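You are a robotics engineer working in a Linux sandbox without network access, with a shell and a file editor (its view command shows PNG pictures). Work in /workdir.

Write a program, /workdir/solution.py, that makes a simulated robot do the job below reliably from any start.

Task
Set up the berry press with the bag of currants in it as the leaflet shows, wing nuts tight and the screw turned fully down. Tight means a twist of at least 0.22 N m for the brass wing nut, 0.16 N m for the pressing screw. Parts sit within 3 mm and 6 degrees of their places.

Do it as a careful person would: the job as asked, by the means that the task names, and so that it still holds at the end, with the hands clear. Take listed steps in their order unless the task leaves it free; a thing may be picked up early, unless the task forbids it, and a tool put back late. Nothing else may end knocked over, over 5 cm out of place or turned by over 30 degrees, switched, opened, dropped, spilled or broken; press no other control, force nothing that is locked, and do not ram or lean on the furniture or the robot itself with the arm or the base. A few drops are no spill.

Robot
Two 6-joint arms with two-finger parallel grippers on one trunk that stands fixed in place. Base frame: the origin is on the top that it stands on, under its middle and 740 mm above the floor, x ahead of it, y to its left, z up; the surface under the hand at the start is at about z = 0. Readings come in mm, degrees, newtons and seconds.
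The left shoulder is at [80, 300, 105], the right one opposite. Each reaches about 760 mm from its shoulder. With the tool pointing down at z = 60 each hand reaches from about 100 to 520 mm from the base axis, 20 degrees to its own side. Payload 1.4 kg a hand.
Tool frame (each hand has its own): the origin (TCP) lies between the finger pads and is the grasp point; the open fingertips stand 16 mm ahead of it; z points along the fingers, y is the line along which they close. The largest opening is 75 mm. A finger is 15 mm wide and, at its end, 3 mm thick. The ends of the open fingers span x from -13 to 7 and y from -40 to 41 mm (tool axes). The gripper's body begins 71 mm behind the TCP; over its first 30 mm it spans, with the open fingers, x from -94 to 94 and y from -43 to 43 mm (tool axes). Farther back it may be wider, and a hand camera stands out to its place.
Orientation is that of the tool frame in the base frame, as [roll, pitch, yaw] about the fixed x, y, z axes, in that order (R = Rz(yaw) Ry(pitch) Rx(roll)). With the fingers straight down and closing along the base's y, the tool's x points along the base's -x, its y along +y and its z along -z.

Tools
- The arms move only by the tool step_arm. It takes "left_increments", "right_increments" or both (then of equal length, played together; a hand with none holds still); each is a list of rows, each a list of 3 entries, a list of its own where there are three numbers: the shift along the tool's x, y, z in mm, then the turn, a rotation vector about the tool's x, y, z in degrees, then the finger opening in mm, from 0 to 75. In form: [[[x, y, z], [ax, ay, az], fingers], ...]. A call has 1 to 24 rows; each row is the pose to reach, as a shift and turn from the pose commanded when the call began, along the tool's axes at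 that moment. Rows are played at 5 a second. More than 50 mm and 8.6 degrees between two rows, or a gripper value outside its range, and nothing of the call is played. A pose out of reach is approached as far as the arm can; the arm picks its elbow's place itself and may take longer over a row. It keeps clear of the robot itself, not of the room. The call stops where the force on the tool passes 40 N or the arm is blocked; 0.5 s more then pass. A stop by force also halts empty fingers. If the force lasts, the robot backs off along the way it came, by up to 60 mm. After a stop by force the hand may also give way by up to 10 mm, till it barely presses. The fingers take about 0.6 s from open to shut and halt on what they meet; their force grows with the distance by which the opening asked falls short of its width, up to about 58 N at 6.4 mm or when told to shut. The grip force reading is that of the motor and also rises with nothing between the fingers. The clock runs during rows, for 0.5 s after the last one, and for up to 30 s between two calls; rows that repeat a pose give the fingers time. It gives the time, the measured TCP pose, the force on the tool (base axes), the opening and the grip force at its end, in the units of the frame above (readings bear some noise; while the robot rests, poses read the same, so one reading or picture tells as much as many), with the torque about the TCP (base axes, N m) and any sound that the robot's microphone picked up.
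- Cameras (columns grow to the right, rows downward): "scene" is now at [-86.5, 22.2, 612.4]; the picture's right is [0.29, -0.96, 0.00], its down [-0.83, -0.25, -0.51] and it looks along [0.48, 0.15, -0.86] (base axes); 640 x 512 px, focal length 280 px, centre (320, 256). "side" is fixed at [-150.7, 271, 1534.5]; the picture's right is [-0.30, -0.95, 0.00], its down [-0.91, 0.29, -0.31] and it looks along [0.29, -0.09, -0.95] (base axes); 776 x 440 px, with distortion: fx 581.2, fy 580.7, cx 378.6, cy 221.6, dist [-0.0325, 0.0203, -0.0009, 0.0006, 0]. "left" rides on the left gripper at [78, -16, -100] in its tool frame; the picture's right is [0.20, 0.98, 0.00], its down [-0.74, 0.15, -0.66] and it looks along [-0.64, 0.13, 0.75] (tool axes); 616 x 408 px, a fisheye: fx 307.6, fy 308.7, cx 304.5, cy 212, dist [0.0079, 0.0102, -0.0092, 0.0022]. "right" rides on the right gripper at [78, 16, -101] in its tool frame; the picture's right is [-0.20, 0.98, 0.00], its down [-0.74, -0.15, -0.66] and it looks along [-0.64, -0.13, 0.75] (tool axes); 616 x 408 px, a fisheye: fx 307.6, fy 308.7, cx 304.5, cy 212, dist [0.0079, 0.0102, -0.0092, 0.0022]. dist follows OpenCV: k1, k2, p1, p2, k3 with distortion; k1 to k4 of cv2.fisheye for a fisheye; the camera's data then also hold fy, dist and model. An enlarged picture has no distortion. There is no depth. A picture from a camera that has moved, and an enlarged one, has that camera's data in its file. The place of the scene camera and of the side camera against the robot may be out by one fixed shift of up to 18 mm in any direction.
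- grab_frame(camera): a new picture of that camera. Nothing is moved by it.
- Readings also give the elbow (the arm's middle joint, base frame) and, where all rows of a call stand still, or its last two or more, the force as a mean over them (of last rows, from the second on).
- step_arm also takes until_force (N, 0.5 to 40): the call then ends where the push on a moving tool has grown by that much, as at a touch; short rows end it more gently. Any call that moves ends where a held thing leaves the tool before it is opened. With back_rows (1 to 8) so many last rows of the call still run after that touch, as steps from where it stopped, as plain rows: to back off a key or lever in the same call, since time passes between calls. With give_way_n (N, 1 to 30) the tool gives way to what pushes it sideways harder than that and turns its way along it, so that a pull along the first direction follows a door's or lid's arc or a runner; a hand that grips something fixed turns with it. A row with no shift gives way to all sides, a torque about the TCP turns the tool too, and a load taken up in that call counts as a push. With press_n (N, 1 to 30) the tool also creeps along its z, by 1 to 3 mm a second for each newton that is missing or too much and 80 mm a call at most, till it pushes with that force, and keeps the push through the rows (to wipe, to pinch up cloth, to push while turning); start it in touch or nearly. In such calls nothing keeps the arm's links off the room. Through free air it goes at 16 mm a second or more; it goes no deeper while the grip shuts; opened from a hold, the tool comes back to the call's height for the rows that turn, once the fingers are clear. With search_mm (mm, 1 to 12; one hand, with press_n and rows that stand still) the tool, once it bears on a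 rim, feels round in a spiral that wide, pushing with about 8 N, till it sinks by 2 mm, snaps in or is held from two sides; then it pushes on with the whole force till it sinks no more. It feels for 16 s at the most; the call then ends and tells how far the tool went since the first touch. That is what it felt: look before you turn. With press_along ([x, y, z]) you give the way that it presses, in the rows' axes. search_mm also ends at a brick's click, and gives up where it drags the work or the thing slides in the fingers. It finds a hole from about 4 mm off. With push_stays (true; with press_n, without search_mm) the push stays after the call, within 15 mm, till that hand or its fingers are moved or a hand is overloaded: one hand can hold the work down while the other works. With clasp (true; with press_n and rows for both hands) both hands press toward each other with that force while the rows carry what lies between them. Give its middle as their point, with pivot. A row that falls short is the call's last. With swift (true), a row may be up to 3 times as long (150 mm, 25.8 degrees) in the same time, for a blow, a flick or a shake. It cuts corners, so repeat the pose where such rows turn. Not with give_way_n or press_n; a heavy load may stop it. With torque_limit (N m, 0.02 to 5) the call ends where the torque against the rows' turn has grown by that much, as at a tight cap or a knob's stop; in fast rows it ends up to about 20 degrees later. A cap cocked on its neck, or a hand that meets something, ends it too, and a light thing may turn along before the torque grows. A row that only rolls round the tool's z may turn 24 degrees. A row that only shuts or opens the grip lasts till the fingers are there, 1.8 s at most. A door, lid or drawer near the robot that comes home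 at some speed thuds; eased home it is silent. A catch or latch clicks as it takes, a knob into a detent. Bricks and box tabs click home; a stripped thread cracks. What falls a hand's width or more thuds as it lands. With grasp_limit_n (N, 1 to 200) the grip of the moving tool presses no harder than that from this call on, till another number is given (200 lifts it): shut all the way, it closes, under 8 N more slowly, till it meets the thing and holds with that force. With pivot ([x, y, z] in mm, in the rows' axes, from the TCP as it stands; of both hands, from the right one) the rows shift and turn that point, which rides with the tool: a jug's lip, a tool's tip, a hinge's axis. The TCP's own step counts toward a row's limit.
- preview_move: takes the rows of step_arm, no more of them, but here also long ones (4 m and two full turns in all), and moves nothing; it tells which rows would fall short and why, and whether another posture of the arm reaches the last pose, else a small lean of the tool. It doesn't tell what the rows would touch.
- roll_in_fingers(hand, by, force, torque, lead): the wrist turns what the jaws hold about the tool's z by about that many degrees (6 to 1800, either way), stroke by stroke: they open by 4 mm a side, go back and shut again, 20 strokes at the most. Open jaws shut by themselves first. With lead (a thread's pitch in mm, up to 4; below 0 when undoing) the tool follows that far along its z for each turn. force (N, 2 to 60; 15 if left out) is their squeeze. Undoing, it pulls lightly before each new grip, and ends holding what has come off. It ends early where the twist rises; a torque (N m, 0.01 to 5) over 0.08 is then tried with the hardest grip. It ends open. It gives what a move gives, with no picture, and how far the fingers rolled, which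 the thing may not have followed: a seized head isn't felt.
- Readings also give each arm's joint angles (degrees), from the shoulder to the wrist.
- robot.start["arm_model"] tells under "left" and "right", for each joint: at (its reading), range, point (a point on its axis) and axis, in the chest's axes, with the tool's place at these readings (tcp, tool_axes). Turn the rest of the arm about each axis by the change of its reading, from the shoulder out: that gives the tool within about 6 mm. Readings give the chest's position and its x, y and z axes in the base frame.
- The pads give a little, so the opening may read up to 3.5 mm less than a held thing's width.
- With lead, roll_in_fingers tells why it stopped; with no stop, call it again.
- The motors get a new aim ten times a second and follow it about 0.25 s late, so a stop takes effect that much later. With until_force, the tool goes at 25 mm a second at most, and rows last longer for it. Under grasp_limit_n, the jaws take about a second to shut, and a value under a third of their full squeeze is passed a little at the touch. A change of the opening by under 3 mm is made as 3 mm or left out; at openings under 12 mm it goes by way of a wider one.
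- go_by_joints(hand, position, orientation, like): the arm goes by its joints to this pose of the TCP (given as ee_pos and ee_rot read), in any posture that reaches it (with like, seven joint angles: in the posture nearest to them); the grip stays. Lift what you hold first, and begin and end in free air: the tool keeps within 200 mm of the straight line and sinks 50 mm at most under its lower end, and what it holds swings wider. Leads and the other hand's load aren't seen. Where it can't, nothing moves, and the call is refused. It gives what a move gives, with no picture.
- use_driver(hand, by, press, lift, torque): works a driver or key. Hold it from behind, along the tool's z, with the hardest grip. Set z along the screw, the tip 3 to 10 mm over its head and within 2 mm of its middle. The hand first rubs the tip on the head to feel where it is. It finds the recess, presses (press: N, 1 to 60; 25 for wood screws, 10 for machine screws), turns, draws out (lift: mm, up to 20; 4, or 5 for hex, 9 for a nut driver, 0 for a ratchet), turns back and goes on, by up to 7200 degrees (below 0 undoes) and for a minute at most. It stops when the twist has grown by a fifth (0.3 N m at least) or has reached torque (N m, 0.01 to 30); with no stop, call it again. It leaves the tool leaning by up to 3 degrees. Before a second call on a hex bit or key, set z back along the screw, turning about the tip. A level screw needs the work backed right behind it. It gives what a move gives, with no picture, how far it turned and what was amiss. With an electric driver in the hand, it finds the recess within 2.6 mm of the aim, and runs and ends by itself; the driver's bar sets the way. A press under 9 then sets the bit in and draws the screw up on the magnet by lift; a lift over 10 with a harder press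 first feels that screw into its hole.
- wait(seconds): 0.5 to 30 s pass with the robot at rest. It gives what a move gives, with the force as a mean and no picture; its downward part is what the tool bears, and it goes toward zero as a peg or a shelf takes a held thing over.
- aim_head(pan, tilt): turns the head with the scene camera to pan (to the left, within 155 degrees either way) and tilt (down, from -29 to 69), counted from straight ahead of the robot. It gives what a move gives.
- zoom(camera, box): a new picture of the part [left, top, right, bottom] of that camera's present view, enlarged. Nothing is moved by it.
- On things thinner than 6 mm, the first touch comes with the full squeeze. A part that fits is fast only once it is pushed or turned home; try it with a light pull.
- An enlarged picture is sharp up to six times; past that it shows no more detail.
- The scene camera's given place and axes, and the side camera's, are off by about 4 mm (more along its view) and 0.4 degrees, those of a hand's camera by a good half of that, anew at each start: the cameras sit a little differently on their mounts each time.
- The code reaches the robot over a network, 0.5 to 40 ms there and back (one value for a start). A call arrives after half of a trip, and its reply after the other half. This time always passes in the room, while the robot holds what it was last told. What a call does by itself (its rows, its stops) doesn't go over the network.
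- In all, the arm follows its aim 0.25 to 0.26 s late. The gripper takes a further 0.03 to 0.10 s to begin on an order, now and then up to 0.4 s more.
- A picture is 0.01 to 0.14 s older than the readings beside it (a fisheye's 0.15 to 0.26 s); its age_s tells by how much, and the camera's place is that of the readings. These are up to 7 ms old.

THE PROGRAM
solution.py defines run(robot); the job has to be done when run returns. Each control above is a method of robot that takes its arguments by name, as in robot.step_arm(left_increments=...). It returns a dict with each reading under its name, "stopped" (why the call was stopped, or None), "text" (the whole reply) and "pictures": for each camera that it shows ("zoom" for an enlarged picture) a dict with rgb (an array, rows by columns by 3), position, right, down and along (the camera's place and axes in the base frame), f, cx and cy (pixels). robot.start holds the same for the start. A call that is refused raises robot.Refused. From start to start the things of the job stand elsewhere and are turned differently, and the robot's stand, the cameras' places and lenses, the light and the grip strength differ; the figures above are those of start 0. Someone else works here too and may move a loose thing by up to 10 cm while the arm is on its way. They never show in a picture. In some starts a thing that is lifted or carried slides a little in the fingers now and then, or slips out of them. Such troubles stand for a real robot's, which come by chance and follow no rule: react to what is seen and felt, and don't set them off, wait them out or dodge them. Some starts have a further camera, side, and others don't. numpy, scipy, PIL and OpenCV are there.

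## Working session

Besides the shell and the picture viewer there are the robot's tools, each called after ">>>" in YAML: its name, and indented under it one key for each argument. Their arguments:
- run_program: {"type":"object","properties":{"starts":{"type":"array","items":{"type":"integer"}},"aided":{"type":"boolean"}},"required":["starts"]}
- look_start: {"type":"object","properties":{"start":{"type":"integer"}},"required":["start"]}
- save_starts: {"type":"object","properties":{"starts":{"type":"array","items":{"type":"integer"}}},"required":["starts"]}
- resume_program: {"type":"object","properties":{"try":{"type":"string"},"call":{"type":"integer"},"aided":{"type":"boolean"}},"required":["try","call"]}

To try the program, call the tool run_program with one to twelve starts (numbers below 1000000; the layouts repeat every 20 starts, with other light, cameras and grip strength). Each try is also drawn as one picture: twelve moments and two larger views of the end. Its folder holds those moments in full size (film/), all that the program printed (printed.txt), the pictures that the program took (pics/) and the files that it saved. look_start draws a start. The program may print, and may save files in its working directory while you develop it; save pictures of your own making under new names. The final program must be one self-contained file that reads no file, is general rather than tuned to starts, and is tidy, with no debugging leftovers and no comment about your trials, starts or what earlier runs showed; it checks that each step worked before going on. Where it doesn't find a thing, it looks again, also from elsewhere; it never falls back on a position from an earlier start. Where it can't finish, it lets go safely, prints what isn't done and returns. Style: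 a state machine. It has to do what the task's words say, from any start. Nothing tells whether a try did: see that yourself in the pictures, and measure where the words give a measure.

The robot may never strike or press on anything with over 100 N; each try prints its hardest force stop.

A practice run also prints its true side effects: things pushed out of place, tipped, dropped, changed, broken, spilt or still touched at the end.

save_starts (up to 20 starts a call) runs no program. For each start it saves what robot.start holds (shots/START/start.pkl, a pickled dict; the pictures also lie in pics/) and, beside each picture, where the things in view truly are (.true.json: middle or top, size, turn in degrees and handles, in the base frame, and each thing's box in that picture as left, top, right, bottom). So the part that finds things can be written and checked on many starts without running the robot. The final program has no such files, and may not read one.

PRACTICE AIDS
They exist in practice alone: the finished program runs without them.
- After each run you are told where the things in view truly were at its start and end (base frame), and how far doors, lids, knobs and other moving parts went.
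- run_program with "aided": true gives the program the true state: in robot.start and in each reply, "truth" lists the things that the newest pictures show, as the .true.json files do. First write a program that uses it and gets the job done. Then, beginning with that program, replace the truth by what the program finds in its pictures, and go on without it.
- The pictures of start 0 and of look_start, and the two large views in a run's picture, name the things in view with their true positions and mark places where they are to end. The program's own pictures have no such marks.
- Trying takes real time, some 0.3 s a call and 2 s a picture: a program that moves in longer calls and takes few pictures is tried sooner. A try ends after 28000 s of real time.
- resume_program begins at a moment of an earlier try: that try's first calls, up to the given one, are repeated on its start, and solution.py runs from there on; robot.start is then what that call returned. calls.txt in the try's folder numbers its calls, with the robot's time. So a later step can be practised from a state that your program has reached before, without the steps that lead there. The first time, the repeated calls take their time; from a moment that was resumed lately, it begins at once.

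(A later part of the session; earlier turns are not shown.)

```bash
cd /workdir/dev && cat src/e_planner.py
```

```text
# ---------------------------------------------------------------------------------- planning

WIDE_OPEN = 75
TRAVEL_CLEARANCE = 12
ROUTE_EFFORTS = ((0, 0, TRAVEL_CLEARANCE, 0.8), (250, 1.5, TRAVEL_CLEARANCE, 0.8), (1000, 3, TRAVEL_CLEARANCE, 0.5),
                 (1200, 3, 5, 0.3))
TALLEST_PART = 92
LEANS = (-24, -12, 0, 8, 16, 24, 32, 40, 48, 56)
STEEP_LEANS = (-56, -44, -32, -16, 0, 16, 32, 44, 56)


class Trouble(Exception):
    """Something did not go as it should."""


def park_joints(hand):
    return np.array([125 * SIDE[hand], 20, 75, 45, 0, 0.0])


@dataclass(frozen=True, eq=False)
class Grasp:
    """A way to hold a thing. The frame lies in the thing where the pads meet it, with y the closing line.

    In a rough grasp the thing may turn as the fingers shut: it only serves to move it into the open.
    """
    frame: np.ndarray
    lean: float
    width: float
    opening: float
    cost: float = 0
    round: bool = False
    rise: float = 1
    rough: bool = False

    @cached_property
    def tool(self):
        """The tool's pose in the thing's axes. However it leans, the fingertips end in the frame's xy plane."""
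        angle = np.radians(self.lean)
        lowest = 2.5 * np.cos(angle) + (10 * np.sin(angle) if angle > 0 else -7 * np.sin(angle))
        return self.frame @ shift(z=lowest) @ turn(Y, -self.lean) @ DOWN @ shift(1, 0, 2.5 - FINGERTIP)


ACROSS, BOTH_WAYS = turn(Z, 90), turn(Z, [90, -90])
BESIDE = ACROSS @ turn(Y, -90) @ shift(z=-4)


def family(frame, width, spare, cost=0, leans=LEANS, **more):
    """The grasps at one spot, with the fingers opened so much wider on each side before they shut."""
    opening = min(width + 2 * spare, WIDE_OPEN)
    return [Grasp(frame, lean, width, opening, cost + (lean / 32) ** 2, **more) for lean in leans]


def grid_grasps():
    yield from family(shift(z=4) @ ACROSS, 10.6, 7)
    for way in BOTH_WAYS:
        yield from family(shift(23, 0, 7) @ way, 56.7, 7, 0.6)
        yield from family(shift(37.5, 0, 7) @ way, 27.7, 7, 0.8)


def half_grasps():
    """By a stave at its top and, for a half that has fallen over, at its foot, by the last stave's edge or by a lug."""
    for stave, way in itertools.product(np.arange(-3.5, 4), BOTH_WAYS):
        wall, last = turn(Z, STAVE * stave) @ shift(56.2), abs(stave) > 3
        top, cost = shift(z=81 if last else 79.5) @ wall @ way, 0.15 * stave ** 2 + 2 * last
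        yield from family(top, 6.4, 8, cost)
        if abs(stave) > 2:
            yield from family(top, 6.4, 8, cost + 3, (-56, -44, 66))
            yield from family(shift(z=10.5) @ turn(X, 180) @ wall @ way, 6.4, 8, 1, (*STEEP_LEANS, 66))
        if last:
            below_lugs = shift(z=16 + 5 * np.sign(stave)) @ wall @ turn(X, -90 * np.sign(stave))
            yield from family(below_lugs @ way, 6.4, 8, 2, (0, -16), rise=0)
    lugs = shift(0, LUG_SPACING * np.array([-1, -1, 1]), [28.4, 64.4, 38.6])
    for lug, way, angle in itertools.product(lugs, turn(X, [90, -90]), range(0, 360, 24)):
        yield from family(lug @ way @ turn(Y, angle) @ shift(z=-5), 9.1, 7, 4, (0,), rise=0)


def pin_grasps():
    yield from family(shift(z=70), 14.8, 7, round=True)
    for way, (height, width, cost) in itertools.product(turn(Z, [0, 180]), ((74, 14.8, 1), (35, 7, 3))):
        yield from family(shift(z=height) @ BESIDE @ way, width, 7, cost, STEEP_LEANS, round=True, rise=0)


def bag_grasps():
    yield from family(shift(z=58), 17, 10, round=True)
    yield from family(shift(z=66) @ BESIDE, 17, 10, 3, (0, -16, -32), round=True, rise=0)


def disc_grasps():
    yield from family(shift(z=11), 37, 8, round=True)


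def yoke_grasps():
    for skew in (-28, -14, 0, 14, 28):
        yield from family(shift(z=3) @ turn(Z, 90 + skew), 33.8, 9, (skew / 28) ** 2, round=True)


def nut_grasps():
    """By the hub's sides, by its faces to stand up a fallen nut, roughly, and across the wings."""
    nut = KINDS["nut"]
    for skew, lean in itertools.product((-24, 0, 24), LEANS):
        yield from family(turn(Z, skew) @ shift(lean / 20, 0, 2), 21, 9, (skew / 24) ** 2, [lean], round=True)
    for roll, way in itertools.product((-14, 0, 14), turn(Z, [0, 180])):
        yield from family(turn(Z, roll) @ shift(0, 2.5, 6) @ turn(X, -90) @ way, 12, 6, abs(roll) / 40, [0], rise=0)
    for rest, way in itertools.product(turn(X, [90, 130]), turn(Z, [*range(-60, 61, 30), *range(120, 241, 30)])):
        frame = inv(nut.lying(rest)) @ way @ shift(z=2.5)
        points = apply(inv(frame), nut.shape.cloud(2))
        span = points[abs(points[:, 0]) < 11, 1]
        yield from family(frame @ shift(y=(span.min() + span.max()) / 2), np.ptp(span), 6, 6, (-16, 8, 32), rough=True)
    yield from family(shift(z=6) @ ACROSS, 43, 7, 2.5)


def screw_grasps():
    """By the head, by the spindle, and by either arm of the bar."""
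    yield from family(shift(z=71), 23.8, 8, round=True)
    spindle = shift(z=43) @ BESIDE @ turn(Z, 180)
    yield from family(spindle, 13.4, 8, 0.5, (40, 32, 24, 16, 0, -12), round=True, rise=0)
    for along, way in itertools.product((28, -28), turn(Z, [0, 180])):
        yield from family(shift(along, -5, BAR_HEIGHT) @ turn(X, -90) @ way, 11.8, 8, 2, (0, 16, 32), round=True)


GRASPS = {"grid": grid_grasps, "half": half_grasps, "pin": pin_grasps, "bag": bag_grasps, "disc": disc_grasps,
          "yoke": yoke_grasps, "nut": nut_grasps, "screw": screw_grasps}


@cache
def grasps_of(kind):
    """The grasps of a kind of thing in which the open fingers are clear of it, but for those that its symmetry adds."""
    surface = cKDTree(KINDS[kind].shape.cloud(2))

    def clear(grasp):
        balls = arm_balls("left", round(grasp.opening))[6]
        return (surface.query(apply(grasp.tool, balls[:, :3]))[0] > balls[:, 3] + 1).all()

    return list(filter(clear, GRASPS[kind]()))


def symmetries(kind):
    return turn(Z, np.arange(0, 360, kind.period or 15))


class Room:
    """What one arm has to keep clear of: the things, the mast, the table, itself and the other arm, parked."""
    FAR = 25

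    def __init__(self, belief, hand, without=(), above_all=False):
        self.belief, self.hand = belief, hand
        self.floor = TALLEST_PART if belief.missing and above_all else -2
        clouds = [MAST.cloud(8), TRUNK.cloud(8)]
        for name in belief.places:
            if name not in without and belief.places[name].parent not in SIDE:
                shape = kind_of(name).shape
                clouds.append(apply(belief.pose(name), shape.cloud(3 if shape.radius < 170 else 8)))
        other = other_hand(hand)
        centres, radii = balls_at(other, WIDE_OPEN, belief.frames(other, park_joints(other)))
        around = ball(1, HERE)[0][::4]
        clouds.append((centres[:, None] + radii[:, None, None] * around)[radii > 9].reshape(-1, 3))
        self.tree = cKDTree(np.vstack(clouds), balanced_tree=False, compact_nodes=False)

    def clearance(self, joints, gap, load=None):
        """The room that is left at each row of joints, beyond a margin that grows from fingertip to elbow."""
        frames = self.belief.frames(self.hand, joints)
        centres, radii = balls_at(self.hand, gap, frames)
        radii = radii + np.minimum(0.25 * radii, 6)
        if load is not None:
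            centres = np.concatenate([centres, apply(frames[-1], load)], 1)
            radii = np.r_[radii, np.full(len(load), 3)]
        room = centres[..., 2] - radii - self.floor
        room[:, :10] = self.FAR
        for group in (radii < 8, (radii >= 8) & (radii < 30), radii >= 30):
            distance = self.tree.query(centres[:, group], distance_upper_bound=radii[group].max() + self.FAR)[0]
            room[:, group] = np.minimum(room[:, group], distance - radii[group])
        column, wrist = slice(0, 8), slice(18, None, 2)
        own = norm(centres[:, column, None] - centres[:, None, wrist]) - radii[column, None] - radii[wrist]
        own[:, :3] -= 14
        return np.minimum(np.minimum(room[:, 3:].min(1, initial=self.FAR), own.min((1, 2))), self.FAR)

    def along(self, legs, count, gap, load):
        """The least clearance on each leg, a pair of postures, tested so many times."""
        joints = np.linspace(legs[:, 0], legs[:, 1], count + 1, axis=1)[:, 1:]
        return self.clearance(joints.reshape(-1, 6), gap, load).reshape(len(legs), -1).min(1)

    def escape(self, joints, gap, load):
        """Waypoints that lead up out of a tight place."""
        random = np.random.default_rng(0)
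        path, room = [joints], self.clearance(joints[None], gap, load)[0]
        while room < 1.5 * TRAVEL_CLEARANCE and len(path) < 9:
            tool = self.belief.frames(self.hand, path[-1])[-1]
            middle = shift(*(tool[:3, 3] if load is None else apply(tool, load).mean(0)))
            steps = random.normal(0, (8, 8, 5, 5, 5, 5), (90, 6)) * random.uniform(0, 1, (90, 1)) + (0, 0, 22, 0, 0, 0)
            ends = self.belief.joints_for(self.hand, middle @ twist(steps) @ inv(middle) @ tool)
            ends = ends[joint_room(ends) > min(joint_room(path[-1]), 4)]
            if not len(ends):
                break
            rooms = self.clearance(ends, gap, load)
            best = np.argsort(-rooms - 0.4 * np.minimum(joint_room(ends), 20) + 0.15 * norm(ends - path[-1]))[:20]
            legs = np.stack([np.tile(path[-1], (len(best), 1)), ends[best]], 1)
            best = best[self.along(legs, 6, gap, load) > min(room - 0.7, 5)]
            if not len(best):
                break
            path.append(ends[best[0]])
            room = rooms[best[0]]
        return path

    def cross(self, start, end, gap, load, count, spread, wanted, easing):
        """Waypoints of a short way, low with a load, through a net of so many postures. Else None.

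        Where an end has less clearance than is wanted, the way has to gain so many mm for each degree from there.
        """
        def spare(joints):
            needed = (at_ends - 1 + easing * norm(joints[:, None] - [start, end])).min(1)
            return self.clearance(joints, gap, load) - np.minimum(needed, wanted)

        @cache
        def clear(a, b):
            return spare(np.linspace(nodes[a], nodes[b], int(norm(nodes[a] - nodes[b]) / 1.2) + 2)[1:]).min() >= 0

        at_ends, random = self.clearance(np.array([start, end]), gap, load), np.random.default_rng(0)
        detours = random.normal((0, -18, 0, -8, 0, 0), (9, 12, 16, 18, 7, 9), (count, 6))
        detours *= random.uniform(0, spread, (count, 1))
        nodes = start + random.uniform(-0.2, 1.2, (count, 1)).clip(0, 1) * (end - start) + detours
        nodes = np.clip(nodes, LOWEST + (8, 50, 35, 4, 8, 3), HIGHEST - 3)
        nodes = np.vstack([start, end, nodes[spare(nodes) > 3]])
        tips = links(HERE, nodes)[-1][:, :3, 3]
        lengths = norm(nodes[:, None] - nodes) + 0.15 * norm(tips[:, None] - tips)
        near = lengths.argsort(1).argsort(1) < np.where(np.arange(len(nodes)) < 2, 40, 14)[:, None]
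        near[0, 1] = True
        heights = (tips[:, None, 2] + tips[:, 2]).clip(0) * (load is not None)
        costs = (near | near.T) * (5 + lengths * (1 + heights / 400))
        for _ in range(200):
            onward, path = dijkstra(costs, indices=1, return_predecessors=True)[1], [0]
            while onward[path[-1]] >= 0:
                path.append(onward[path[-1]])
            blocked = [leg for leg in itertools.pairwise(path) if not clear(*leg)]
            if not blocked:
                break
            for a, b in blocked:
                costs[a, b] = costs[b, a] = 0
        if blocked or len(path) == 1:
            return None
        kept = [0]
        while kept[-1] != 1:
            kept.append(next(node for node in path[::-1] if clear(kept[-1], node)))
        return list(nodes[kept[1:]])

    def route(self, goal, gap, load=None):
        """A way from where the arm is to the goal, as waypoints that lead out, across and in. Else None."""
        out, back = self.escape(self.belief.joints[self.hand], gap, load), self.escape(goal, gap, load)
        for effort in ROUTE_EFFORTS:
            if across := self.cross(out[-1], back[-1], gap, load, *effort):
                return out[1:], across, back[-2::-1]
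        return None


def joint_cost(joints):
    """How awkward a run of postures is; infinite where one is out of reach."""
    room = joint_room(joints).min(-1)
    backward = np.maximum(abs(joints[..., 0]) - 90, 0)
    strain = np.nan_to_num((backward / 15) ** 2 + (joints[..., 4] / 70) ** 2 + (joints[..., 5] / 140) ** 2).mean(-1)
    return np.where(room > 1, strain + np.maximum(1 - room / 13, 0) ** 2 * 3.5, np.inf)


def back_off(tool, distance, rise=1):
    """The tool drawn back along its fingers, and as much upward as the rise says."""
    way = np.multiply.outer(rise, (0, 0, 1)) - tool[..., :3, 2]
    return shift(*np.moveaxis(way / norm(way)[..., None] * distance, -1, 0)) @ tool


HOVER = 40
REGRASP, EASY, AWKWARD = 2.5, 5.5, 12


def stances(belief, hand, tracks, grasps, room=None, slack=0):
    """The cost of holding a thing along each track, a run of its poses ending at rest, with each grasp."""
    costs = np.full((len(tracks), len(grasps)), np.inf)
    for column, grasp in enumerate(grasps):
        rests, balls = tracks[:, -1] @ grasp.tool, arm_balls(hand, round(grasp.opening))[6]
        rows = np.flatnonzero(rests[:, 2, 2] < -0.15)
        rows = rows[(rests[rows, 2, :3] @ balls[:, :3].T - balls[:, 3]).min(1) + rests[rows, 2, 3] > -2]
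        if not len(rows):
            continue
        hovers = [back_off(rests[rows, None], distance, grasp.rise) for distance in (HOVER / 2, HOVER)]
        joints = belief.joints_for(hand, np.concatenate([tracks[rows] @ grasp.tool, *hovers], 1))
        strain = joint_cost(joints)
        best = np.argsort(strain)[:min(np.isfinite(strain).sum(), 10)]
        if room is None:
            costs[rows, column] = strain
        elif len(best):
            shut, opened = (room.clearance(part.reshape(-1, 6), gap).reshape(len(best), -1).min(1)
                            for part, gap in ((joints[best, :-3], grasp.width), (joints[best, -3:], grasp.opening)))
            clearance = np.minimum(shut, opened)
            crowding = np.where(clearance > 0, 3 / (1 + abs(clearance)), 3 - clearance)
            costs[rows[best], column] = np.where(clearance > -slack, strain[best] + crowding, np.inf)
    return costs


@dataclass
class Move:
    """One carrying of a thing: the turn that names its pose for the grasp, and the pose in which it ends."""
    hand: str
    grasp: Grasp
    symmetry: np.ndarray
    seat: np.ndarray
    lift: float
    cost: float
    final: bool = True


def raised(poses, heights):
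    """Tracks that come straight down on to each of the poses."""
    return shift(z=heights) @ poses[:, None]


def unfitness(name, grasp):
    """How ill a grasp serves to fit a part: the fingers can cover a nut's hole, and the bag can hide the basket."""
    if grasp.rough or name.startswith("nut") and not grasp.rise:
        return np.inf
    return 3 * (name == "bag" and grasp.lean > 32)


def plan_move(belief, name, tracks, in_place, banned, slack):
    """The best next move of a thing toward one of the tracks: straight there, or to a place to regrasp it.

    With slack, the hand may come so much nearer to other things in picking it up.
    """
    kind, grasps = kind_of(name), grasps_of(name.split()[0])
    lift = 0 if in_place else 45 if belief.places[name].parent == "holder" else 25
    own = np.array([grasp.cost for grasp in grasps])
    turns = symmetries(kind)
    rooms = {hand: Room(belief, hand, [name]) for hand in SIDE}
    if in_place:
        turns = inv(belief.pose(name)) @ shift(*belief.pose(name)[:3, 3] - tracks[0, -1, :3, 3]) @ tracks[:, -1]
        turns = symmetries(kind)[[abs(wrap(yaw_of(symmetries(kind)) - yaw)).argmin() for yaw in yaw_of(turns)]]
    starts = raised(belief.pose(name) @ turns, [lift, 0])
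    picks = {hand: stances(belief, hand, starts, grasps, rooms[hand], slack) + own for hand in SIDE}
    for hand, grasp in banned:
        unlikeness = norm(untwist(inv(grasp.tool) @ [other.tool for other in grasps]))
        picks[hand] += (grasp in grasps) * 1.5 * np.exp(-(unlikeness / 25) ** 2)

    def best(hand, tracks, places):
        totals = picks[hand].min(0) + places.min(0)
        column = totals.argmin()
        row = picks[hand][:, column].argmin()
        return Move(hand, grasps[column], turns[row], tracks[row if in_place else places[:, column].argmin(), -1],
                    lift, totals[column])

    unfit = np.array([unfitness(name, grasp) for grasp in grasps])
    places = {hand: stances(belief, hand, tracks, grasps, rooms[hand]) + unfit for hand in SIDE}
    choice = min((best(hand, tracks, places[hand]) for hand in SIDE), key=lambda move: move.cost)
    goals = {hand: places[hand].min(0) for hand in SIDE}
    for rest in () if in_place else kind.rests:
        righter = tilt_of(rest) < tilt_of(belief.pose(name)) - 15
        if choice.cost < (EASY if rest is kind.rests[0] else AWKWARD if righter else np.inf):
            break
        stops = raised((free_spots(belief, name, rest)[:, None] @ turns).reshape(-1, 4, 4), [25, 0])
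        rough = {hand: stances(belief, hand, stops, grasps).reshape(-1, len(turns), len(grasps)).min(1)
                 for hand in SIDE}
        stops = stops.reshape(-1, len(turns), 2, 4, 4)
        first = np.min([rough[hand] + picks[hand].min(0) for hand in SIDE], (0, 2))
        second = np.min([rough[hand] + own + goals[hand] for hand in SIDE], (0, 2))
        for stop in stops[np.argsort(first + second)[:min(np.isfinite(first + second).sum(), 8)]]:
            there = {hand: stances(belief, hand, stop, grasps, rooms[hand]) for hand in SIDE}
            move = min((best(hand, stop, there[hand]) for hand in SIDE), key=lambda move: move.cost)
            onward = min((there[hand].min(0) + own + goals[hand]).min() for hand in SIDE)
            move.cost, move.final = REGRASP + 0.5 * move.cost + onward, False
            choice = min(choice, move, key=lambda move: move.cost)
        for hand in SIDE:
            goals[hand] = np.minimum(goals[hand], (rough[hand] + second[:, None]).min(0, initial=np.inf) + REGRASP)
    return choice if np.isfinite(choice.cost) else None


def plan_rest(belief, name, hand, grasp, origin):
    """A move that sets the held thing down on the table: if need be just as it hangs, or back where it was taken."""
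    hanging = Grasp(HERE, 16, 0, 0).tool @ inv(grasp.tool)
    for rest in (*kind_of(name).rests, shift(*-hanging[:3, 3]) @ hanging):
        spots = (free_spots(belief, name, rest)[:, None] @ symmetries(kind_of(name))).reshape(-1, 4, 4)
        costs = stances(belief, hand, raised(spots, [25, 0]), [grasp], Room(belief, hand))[:, 0]
        if np.isfinite(costs).any():
            return Move(hand, grasp, HERE, spots[costs.argmin()], 25, costs.min(), False)
    back = origin @ inv(grasp.tool)
    return Move(hand, grasp, HERE, shift(z=max(-kind_of(name).bottom(back), 0)) @ back, 25, 0, False)


def free_spots(belief, name, rest):
    """Poses in which a thing could be set down, turned so, on a clear part of the table."""
    kind, press = kind_of(name), belief.pose("press")
    others = [apply(belief.pose(other), kind_of(other).shape.cloud(8)) for other in belief.places if other != name]
    spots = np.array(list(itertools.product(range(120, 500, 50), range(-550, 551, 50))))
    spots = spots[abs(spots[:, 1] - press[1, 3]) < 500]
    clear = cKDTree(np.vstack(others + [MAST.cloud(8)])[:, :2]).query(spots)[0] > kind.shape.radius + 22
    spots = spots[clear][np.argsort(norm(spots[clear] - (250, 0)))[:24]]
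    yaws = turn(Z, np.arange(0, 360 if tilt_of(rest) else kind.period or 1, 30))
    return (shift(*spots.T)[:, None] @ yaws @ kind.lying(rest)).reshape(-1, 4, 4)


def plan_shove(belief, name, attempt):
    """A hand, and the poses of its tool, with which the shut fingers push a thing toward more room. Else None."""
    pose, spots = belief.pose(name), free_spots(belief, name, HERE)[:, :3, 3]
    loose = [part for part in PARTS if part in belief.places and belief.places[part].parent == "table"]
    others, fixed = Surroundings(belief, name), Surroundings(belief, name, loose)
    points = apply(pose, kind_of(name).shape.cloud(4))
    middle, tracks, costs, random = points.mean(0), [], [], np.random.default_rng(attempt)
    for way, length in itertools.product(turn(Z, np.arange(0, 360, 15))[:, :3, :3], (45, 75, 110)):
        slid = shift(*np.outer(way[:, 0], np.linspace(15, length, 6))) @ pose
        if fixed.near(slid, 5).any():
            continue
        crowding = 60 * others.near(slid, 8).mean() + 8 * others.near(slid, 25).mean() + random.uniform(0, 2)
        crowding += sum(others.near(slid[-1], distance).any() for distance in (8, 25, 45))
        local = (points - middle) @ way
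        along = local[abs(local[:, 1]) < 8, 0].min() - 18 + np.array([0, 0, 0, 0.5, 1]) * (length + 12)
        remoteness = norm((spots - middle - length * way[:, 0])[:, :2]).min(initial=300)
        for height in (points[:, 2].min() + 5, max(middle[2] - 5, 5)):
            tracks.append((*middle[:2], height) + np.outer(along, way[:, 0]) + np.outer((45, 22, 0, 0, 0), (0, 0, 1)))
            costs.append(remoteness / 25 + crowding + height / 60)
    if not tracks:
        return None
    leans = [Grasp(HERE, lean, 0, 0).tool for lean in (-20, 8, 30, 50)]
    leans = (turn(Z, np.arange(0, 360, 30))[:, None] @ leans).reshape(-1, 1, 4, 4)
    tools, options = (shift(*np.moveaxis(tracks, -1, 0))[:, None] @ leans).reshape(-1, 5, 4, 4), []
    for hand in SIDE:
        joints = belief.joints_for(hand, tools)
        totals = joint_cost(joints) + np.repeat(costs, len(leans))
        whole, firm = Room(belief, hand), Room(belief, hand, loose)
        for rows in np.array_split(np.argsort(totals)[:np.isfinite(totals).sum()], 24):
            for room, leg, count in ((whole, [2, 2], 1), (whole, [2, 0], 3), (firm, [2, 3], 6), (firm, [3, 4], 4)):
                rows = rows[room.along(joints[rows][:, leg], count, 0, None) > 1] if len(rows) else rows
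            if len(rows):
                options.append((totals[rows[0]], hand, tools[rows[0]]))
                break
    return min(options, key=lambda option: option[0])[1:] if options else None


def viewpoint(belief, hand, point, distance, wrist):
    """Joints, near to these two wrist angles, from which a hand's camera looks down at a point. Else None."""
    bearing, lean, roll, far = np.array(list(itertools.product(
        range(0, 360, 15), range(0, 71, 10), range(-120, 121, 20), (distance, 1.25 * distance)))).T
    aims = camera_mount(hand) + np.outer(far, (-0.41, 0, 0.91))
    tools = shift(*point) @ turn(Z, bearing) @ turn(Y, -lean) @ DOWN @ turn(Z, roll) @ shift(*-aims.T)
    slant = np.degrees(np.arccos((apply(tools, [camera_mount(hand)])[:, 0, 2] - point[2]) / far))
    joints = belief.joints_for(hand, tools)
    costs = norm(joints[:, 4:] - wrist) + 0.2 * norm(joints - belief.joints[hand]) + slant + far / 2
    fit = (joint_room(joints) > 6) & (slant < 45)
    joints = joints[fit][np.argsort(costs[fit])[:400]]
    if not len(joints):
        return None
    room = Room(belief, hand, above_all=True)
    clearance = np.minimum(room.clearance(joints, WIDE_OPEN), room.clearance(joints, 0))
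    return next(iter(joints[clearance >= Room.FAR]), None)


NUT_OPENING, ENTRY_HEIGHT = 54, 32
STIR_RADIUS, BAR_LEAD = 40, 20
MOST_STROKES, MOST_STIRS = 45, 70


@dataclass
class Turning:
    """How a hand goes round a thread: its tool's pose at bearing zero, and the torques met while it ran freely.

    With a radius the tool keeps its orientation and circles; without, it swings from the first bearing to the last.
    It comes and goes best near the bearing of entry.
    """
    hand: str
    tool: np.ndarray
    radius: float = 0
    first: float = 0
    last: float = 0
    entry: float = 0
    drags: list = field(default_factory=list)

    @property
    def drag(self):
        return np.clip(np.median(self.drags or [0.1]), 0.03, 0.2)

    def tools(self, centre, bearings):
        if self.radius:
            return centre @ turn(Z, bearings) @ shift(self.radius) @ turn(Z, -bearings) @ self.tool
        return centre @ turn(Z, bearings) @ self.tool

    def bearing(self, part, tool):
        frame = tool @ inv(self.tool)
        if self.radius:
            return np.degrees(np.arctan2(*(frame[:2, 3] - part[:2, 3])[::-1]))
        return self.last + wrap(yaw_of(frame) - self.last)


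def heading(hand, pose):
    return np.degrees(np.arctan2(*(pose[:2, 3] - shoulder(hand)[:2, 3])[::-1]))


def plan_strokes(belief, name, travel):
    """The hand and lean that swing farthest round a nut, all the way down."""
    centres = shift(*belief.pose(name)[:3, 3]) @ shift(z=[0, -travel])[:, None]
    options = []
    for hand in SIDE:
        room = Room(belief, hand, [name])
        bearings = heading(hand, centres[0, 0]) + np.arange(80, -81, -4)
        for lean in (24, 32, 40):
            turning = Turning(hand, Grasp(shift(z=4.5), lean, 0, 0).tool)
            joints = belief.joints_for(hand, turning.tools(centres, bearings))
            free = (joint_room(joints) > 2.5).all(0)
            if free.any():
                free[free] = (room.clearance(joints[:, free].reshape(-1, 6), NUT_OPENING).reshape(2, -1) > 0).all(0)
            for start, end in np.flatnonzero(np.diff(np.r_[0, free, 0])).reshape(-1, 2):
                options.append((min(4 * (end - start), 124) - lean / 2, start, end, bearings, turning))
    score, start, end, bearings, turning = max(options, key=lambda option: option[0], default=[0] * 5)
    if score < 60:
        raise Trouble("no hand can swing round the nut")
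    turning.first, turning.last = bearings[start], bearings[end - 1]
    above = belief.joints_for(turning.hand, turning.tools(centres[0] @ shift(z=ENTRY_HEIGHT), bearings[start:end]))
    turning.entry = bearings[start + joint_room(above).argmax()]
    return turning


def plan_stirring(belief, name, travel):
    """The hand and orientation with which the fingertips best go round with the screw's bar, all the way down."""
    centres = shift(*belief.pose(name)[:3, 3]) @ shift(z=[ENTRY_HEIGHT, -travel])[:, None]
    options = []
    for hand in SIDE:
        room = Room(belief, hand, [name])
        for aside, lean in itertools.product((0, -25, 25), (32, 40, 48)):
            forward = heading(hand, centres[0, 0]) + aside
            tool = turn(Z, forward) @ shift(5, 0, BAR_HEIGHT - 14) @ Grasp(HERE, lean, 0, 0).tool
            turning = Turning(hand, tool, STIR_RADIUS, entry=forward + 90)
            joints = belief.joints_for(hand, turning.tools(centres, np.arange(0, 360, 30))).reshape(-1, 6)
            cost = joint_cost(joints) + (lean / 40) ** 2 + norm(centres[0, 0, :2, 3] - shoulder(hand)[:2, 3]) / 300
            if np.isfinite(cost) and room.clearance(joints, 0).min() > 3:
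                options.append((cost, turning))
    if not options:
        raise Trouble("no hand can go round with the screw")
    return min(options, key=lambda option: option[0])[1]
```

```bash
cd /workdir/dev && cat src/a_geometry.py; cat src/f_rig.py
```

```text
"""Set up the berry press with its bag of currants, in the order of the leaflet.

The things are found by matching models of their edges to the cameras' pictures. One Kalman
filter holds their places together with the errors of both arms and of the cameras. A planner
picks the hand, the grasp and the way, and a state machine works through the leaflet and checks
each step before it goes on. Lengths are in mm and angles in degrees.
"""
import itertools
from collections import Counter
from dataclasses import dataclass, field, replace
from functools import cache, cached_property

import cv2
import numpy as np
from scipy.linalg import block_diag
from scipy.sparse.csgraph import dijkstra
from scipy.spatial import ConvexHull, cKDTree
from scipy.spatial.transform import Rotation

# ---------------------------------------------------------------------------------- poses

X, Y, Z = range(3)
HERE = np.eye(4)


def shift(x=0.0, y=0.0, z=0.0):
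    x, y, z = np.broadcast_arrays(x, y, z)
    pose = np.zeros(x.shape + (4, 4)) + HERE
    pose[..., :3, 3] = np.stack([x, y, z], -1)
    return pose


def turn(axis, degrees):
    angle = np.radians(degrees)
    pose = np.zeros(np.shape(angle) + (4, 4)) + HERE
    i, j = (axis + 1) % 3, (axis + 2) % 3
    pose[..., i, i] = pose[..., j, j] = np.cos(angle)
    pose[..., j, i] = np.sin(angle)
    pose[..., i, j] = -pose[..., j, i]
    return pose


def twist(vector):
    """The pose of six numbers: a shift and a rotation vector."""
    vector = np.asarray(vector, float)
    pose = shift(vector[..., 0], vector[..., 1], vector[..., 2])
    rotation = Rotation.from_rotvec(np.radians(vector[..., 3:]).reshape(-1, 3))
    pose[..., :3, :3] = rotation.as_matrix().reshape(vector.shape[:-1] + (3, 3))
    return pose


def untwist(pose):
    rotation = Rotation.from_matrix(pose[..., :3, :3].reshape(-1, 3, 3)).as_rotvec()
    return np.concatenate([pose[..., :3, 3], np.degrees(rotation).reshape(pose.shape[:-2] + (3,))], -1)


def inv(pose):
    result = np.zeros(pose.shape) + HERE
    result[..., :3, :3] = pose[..., :3, :3].swapaxes(-1, -2)
    result[..., :3, 3:] = -result[..., :3, :3] @ pose[..., :3, 3:]
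    return result


def apply(pose, points):
    return np.asarray(points, float) @ pose[..., :3, :3].swapaxes(-1, -2) + pose[..., None, :3, 3]


def norm(vectors):
    return np.linalg.norm(vectors, axis=-1)


def wrap(angle, period=360):
    return (angle + period / 2) % period - period / 2


def yaw_of(pose):
    return np.degrees(np.arctan2(pose[..., 1, 0], pose[..., 0, 0]))


def tilt_of(pose):
    return np.degrees(np.arccos(np.clip(pose[..., 2, 2], -1, 1)))


# ---------------------------------------------------------------------------------- the arms

SIDE = {"left": 1, "right": -1}
LOWEST = np.array([-148, -88, 2, -88, -86, -118.0])
HIGHEST = np.array([148, 118, 175, 85, 86, 118.0])
UPPER_ARM, FOREARM, FOREARM_RISE, WRIST = 264, 245, 60, 74
DOWN = turn(Y, 180)
FLANGE_TO_TOOL = shift(-44, 0, -166.3) @ DOWN
FINGERTIP = 15.5
JOINT_AXES = (Z, Y, Y, Y, X, Z)
LINK_WEIGHTS = ((1, 12.8, (0, 0, 132)), (2, 9.8, (122, 0, 55)), (3, 4.5, (20, 0, -60)),
                (4, 3.4, (0, 0, -10)), (5, 6.9, (0, 0, -70)))


def shoulder(hand):
    return shift(60, 300 * SIDE[hand], 105)


def other_hand(hand):
    return "right" if hand == "left" else "left"


def hands_near(point):
    return ("left", "right") if point[1] > 0 else ("right", "left")


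def links(base, joints):
    """The frames of the six links and of the tool."""
    offsets = (HERE, shift(20), shift(z=UPPER_ARM), shift(FOREARM, 0, FOREARM_RISE), shift(z=-WRIST), HERE)
    frames, frame = [], base
    for i, zero in enumerate((0, 0, 90, 90, 0, 0)):
        frame = frame @ offsets[i] @ turn(JOINT_AXES[i], joints[..., i] - zero)
        frames.append(frame)
    return frames + [frame @ FLANGE_TO_TOOL]


def solve(base, tool):
    """The joint angles that put the tool at a pose; NaN where it is too far."""
    flange = inv(base) @ tool @ inv(FLANGE_TO_TOOL)
    wrist = flange[..., :3, 3]
    swing = np.degrees(np.arctan2(wrist[..., 1], wrist[..., 0]))
    rest = turn(Z, -swing) @ flange
    pitch = np.arctan2(rest[..., 0, 2], rest[..., 2, 2])
    out = norm(wrist[..., :2]) - 20 + WRIST * np.sin(pitch)
    up = wrist[..., 2] + WRIST * np.cos(pitch)
    forearm = np.hypot(FOREARM, FOREARM_RISE)
    cosine = (out ** 2 + up ** 2 - UPPER_ARM ** 2 - forearm ** 2) / (2 * UPPER_ARM * forearm)
    bend = np.arccos(np.where(abs(cosine) < 1, cosine, np.nan))
    lift = np.degrees(np.arctan2(out, up) - np.arctan2(forearm * np.sin(bend), UPPER_ARM + forearm * np.cos(bend)))
    elbow = np.degrees(bend + np.arctan2(FOREARM_RISE, FOREARM))
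    return np.stack([swing, lift, elbow, np.degrees(pitch) + 180 - lift - elbow,
                     -np.degrees(np.arcsin(np.clip(rest[..., 1, 2], -1, 1))),
                     np.degrees(np.arctan2(rest[..., 1, 0], rest[..., 1, 1]))], -1)


def joint_room(joints):
    """Degrees left to the nearest joint limit, an all but straight elbow counting as one."""
    room = np.minimum((np.minimum(joints - LOWEST, HIGHEST - joints)).min(-1), joints[..., 2] - 30)
    return np.nan_to_num(room, nan=-90)


def gravity_torques(joints):
    frames = links(HERE, joints)
    torques = np.zeros(joints.shape)
    for link, weight, centre in LINK_WEIGHTS:
        point = apply(frames[link], [centre])[..., 0, :]
        for j in range(1, min(link, 4) + 1):
            lever, axis = point - frames[j][..., :3, 3], frames[j][..., :3, JOINT_AXES[j]]
            torques[..., j] += weight / 1000 * (axis[..., 1] * lever[..., 0] - axis[..., 0] * lever[..., 1])
    return torques


def camera_mount(hand):
    return np.array([78.0, -16 * SIDE[hand], -100])


@cache
def arm_balls(hand, gap):
    """Balls that cover an arm: for each link, rows of x, y, z and radius."""
    def chain(start, end, count):
        return np.linspace(start, end, count)

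    tool = [chain((-44, 0, -166, 34), (-44, 0, -100, 34), 4), chain((-30, 0, -125, 10), (*camera_mount(hand), 10), 8),
            [(*camera_mount(hand), 19)]]
    tool += [chain((x, -36, -80, 15), (x, 36, -80, 15), 5) for x in (-80, -56, -32, -8)]
    tool.append(chain((-78, -24, -63, 15), (-78, 24, -63, 15), 4))
    for side in (1, -1):
        for z, back, radius, count in ((13.5, -5, 2, 4), (8, -9, 2.5, 4), (1, -14, 3.5, 4), (-8, -20, 5, 4),
                                       (-20, -30, 7, 4), (-35, -42, 9.5, 4), (-52, -52, 12, 4), (-68, -62, 14, 4)):
            y = side * (gap / 2 + radius)
            tool.append(chain((10 - radius, y, z, radius), (back, y, z, radius), count))
    return {0: chain((0, 0, -70, 48), (10, 0, 0, 52), 3), 1: chain((0, 0, 40, 44), (0, 0, UPPER_ARM, 48), 7),
            2: chain((20, 0, 50, 44), (FOREARM, 0, FOREARM_RISE, 42), 7),
            3: np.array([(0, 0, -40, 42), (55, 0, -70, 38), (55, 0, -35, 38)]), 6: np.vstack(tool)}


def balls_at(hand, gap, frames):
    """The centres and radii of an arm's balls, the tool's coming last."""
    balls = arm_balls(hand, round(gap))
    centres = np.concatenate([apply(frames[link], rows[:, :3]) for link, rows in balls.items()], -2)
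    return centres, np.concatenate([rows[:, 3] for rows in balls.values()])



# ---------------------------------------------------------------------------------- the robot

ROW_SHIFT, ROW_TURN, ROWS_PER_CALL, ROWS_PER_SECOND = 48, 8.3, 24, 5


class Rig:
    """The robot's controls. It keeps each tool's commanded pose, its aim, and gives the readings to the belief."""

    def __init__(self, robot, belief):
        self.robot, self.belief = robot, belief
        self.reply, self.read, self.gap = None, {}, {}
        self.asked_gap = dict.fromkeys(SIDE, WIDE_OPEN)
        self.take(robot.start)
        self.aim = dict(self.read)
        self.view = Picture("scene", robot.start["pictures"]["scene"])

    def take(self, reply):
        self.reply = reply
        for hand in SIDE:
            pose = shift(*reply[hand + "_ee_pos"])
            pose[:3, :3] = Rotation.from_euler("xyz", reply[hand + "_ee_rot"], degrees=True).as_matrix()
            self.read[hand], self.gap[hand] = pose, reply[hand + "_finger_gap"]
            joints = solve(shoulder(hand), pose)
            if np.isfinite(joints).all():
                self.belief.moved(hand, joints)
        return reply

    def force(self, hand):
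        return np.array(self.reply[hand + "_ft_force"])

    def play(self, hand, ends, limits=(ROW_SHIFT, ROW_TURN), **options):
        """Command tool poses, given as the readings would give them. Returns why it stopped, or None."""
        if not np.isfinite(ends).all():
            raise Trouble("a pose is out of reach")
        poses = [self.aim[hand]]
        for end in ends:
            step = untwist(inv(poses[-1]) @ end)
            count = int((norm(step.reshape(2, 3)) / limits).max()) + 1
            poses += list(poses[-1] @ twist(np.linspace(0, 1, count + 1)[1:, None] * step))
        for first in range(1, len(poses), ROWS_PER_CALL):
            some = np.array(poses[first:first + ROWS_PER_CALL])
            steps = untwist(inv(self.aim[hand]) @ some).tolist()
            rows = [[step[:3], step[3:], float(self.asked_gap[hand])] for step in steps]
            self.take(self.robot.step_arm(**{hand + "_increments": rows}, **options))
            lost = self.reply["stopped"] or "out of reach" in self.reply["text"]
            self.aim[hand] = self.read[hand] if lost else some[-1]
            if self.reply["stopped"]:
                return self.reply["stopped"]
        return None

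    def travel(self, hand, waypoints, strides):
        """Move through free air along straight lines in joint space, by so many mm a row."""
        self.aim[hand], poses = self.read[hand], []
        for (start, end), stride in zip(itertools.pairwise([self.belief.joints[hand], *waypoints]), strides):
            fine = links(shoulder(hand), np.linspace(start, end, 60))[-1]
            moves = untwist(inv(fine[:-1]) @ fine[1:])
            sizes = np.maximum(norm(moves[:, :3]) / stride, norm(moves[:, 3:]) / min(ROW_TURN, stride / 3))
            rows = np.r_[0, np.cumsum(sizes + 1e-9)]
            shares = np.interp(np.linspace(0, rows[-1], int(1.05 * rows[-1]) + 2)[1:], rows, np.linspace(0, 1, 60))
            poses += list(links(shoulder(hand), start + shares[:, None] * (end - start))[-1])
        stopped = self.play(hand, poses + poses[-1:])
        if stopped:
            raise Trouble(f"the {hand} arm was stopped: {stopped}")
        self.settle(hand)

    def go(self, hand, joints, above_all=False):
        """Move to these joint readings by a way that is clear for the arm and for what it holds."""
        held = self.belief.held_by(hand)
        load = apply(self.belief.relative(held, hand), kind_of(held).shape.cloud(7)) if held else None
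        gap = self.gap[hand] if held else self.asked_gap[hand]
        route = joint_room(joints) > 0 and Room(self.belief, hand, above_all=above_all).route(joints, gap, load)
        if not route:
            raise Trouble(f"there is no clear way for the {hand} arm")
        out, across, back = route
        strides = [13] * len(out) + [30 if held else ROW_SHIFT] * len(across) + [13] * len(back)
        self.travel(hand, out + across + back, strides)

    def parked(self, hand):
        return norm(self.belief.joints[hand] - park_joints(hand)) < 10

    def park(self, hand):
        if not self.parked(hand):
            self.go(hand, park_joints(hand), True)

    def readings_for(self, hand, tools):
        return links(shoulder(hand), self.belief.joints_for(hand, tools))[-1]

    def offset(self, hand):
        """Where the tool truly is, less where it is read to be."""
        return self.belief.pose(hand)[:3, 3] - self.read[hand][:3, 3]

    def settle(self, hand, trust=0.45):
        """In free air, where the tool rests shows where its command aims, but for the scatter of friction."""
        error = untwist(inv(self.aim[hand]) @ self.read[hand])
        self.aim[hand] = self.aim[hand] @ twist(np.interp(norm(error[:3]), (1, 4), (trust, 0.85)) * error)

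    def line(self, hand, ends, speed, **options):
        """Move the aim in straight lines to one pose or several. Returns why it stopped, or None."""
        return self.play(hand, np.reshape(ends, (-1, 4, 4)).repeat(2, 0), (speed / ROWS_PER_SECOND, 5), **options)

    def glide(self, hand, tool, speed=60, hop=0):
        """Bring the tool to a pose close by, through free air.

        Coming down on it from a hop leaves the joints' friction as it is on the further way down.
        """
        stopped = self.line(hand, self.readings_for(hand, shift(z=[hop, 0] if hop else [0]) @ tool), speed)
        if stopped:
            raise Trouble(f"the {hand} arm was stopped: {stopped}")
        self.settle(hand, 0.85 if hop else 0.55)

    def nudge(self, hand, offset, speed=30, **options):
        """Shift the aim, whatever the tool touches. Returns why it stopped, or None."""
        return self.line(hand, shift(*offset) @ self.aim[hand], speed, **options)

    def feel(self, hand):
        """Bear down on the rim that the load stands on, and feel round for the hole."""
        self.relax(hand)
        self.play(hand, [self.aim[hand]] * 4, press_n=6, search_mm=3, press_along=(-self.aim[hand][2, :3]).tolist())
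        self.aim[hand] = self.read[hand]

    def relax(self, hand):
        """Stop pushing: take the aim back to where the tool is."""
        if norm(self.aim[hand][:3, 3] - self.read[hand][:3, 3]) > 1.5:
            self.line(hand, self.read[hand], 30)

    def grip(self, hand, gap, rows=1, **options):
        self.asked_gap[hand] = gap
        self.play(hand, [self.aim[hand]] * rows, **options)
        return self.gap[hand]

    def pause(self, seconds):
        self.take(self.robot.wait(seconds=seconds))

    def picture(self, camera):
        return Picture(camera, self.robot.grab_frame(camera=camera)["pictures"][camera])

    def close_up(self, point, radius):
        """An enlarged picture of the scene camera round a point. The head turns there if need be."""
        def frame():
            centre = apply(inv(self.belief.eye(self.view)), [point])[0]
            pixels = self.view.project(centre + radius * np.vstack([np.eye(3), -np.eye(3)]))
            return pixels.min(0), pixels.max(0)

        if not self.view.shows(np.array(frame()), 0).all():
            ray = np.array(point) - (0, 0, self.view.stated[2, 3])
            pan, tilt = np.degrees([np.arctan2(ray[1], ray[0] + 80), np.arctan2(-ray[2], norm(ray[:2]) + 80)])
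            self.take(self.robot.aim_head(pan=float(pan), tilt=float(min(tilt, 66))))
            self.view = self.picture("scene")
        low, high = frame()
        size = self.view.size * np.clip(((high - low) / self.view.size).max(), 1 / 6, 1)
        corner = np.clip((low + high - size) / 2, 0, self.view.size - size)
        reply = self.robot.zoom(camera="scene", box=[*corner.tolist(), *(corner + size).tolist()])
        return Picture("scene", reply["pictures"]["zoom"])
```

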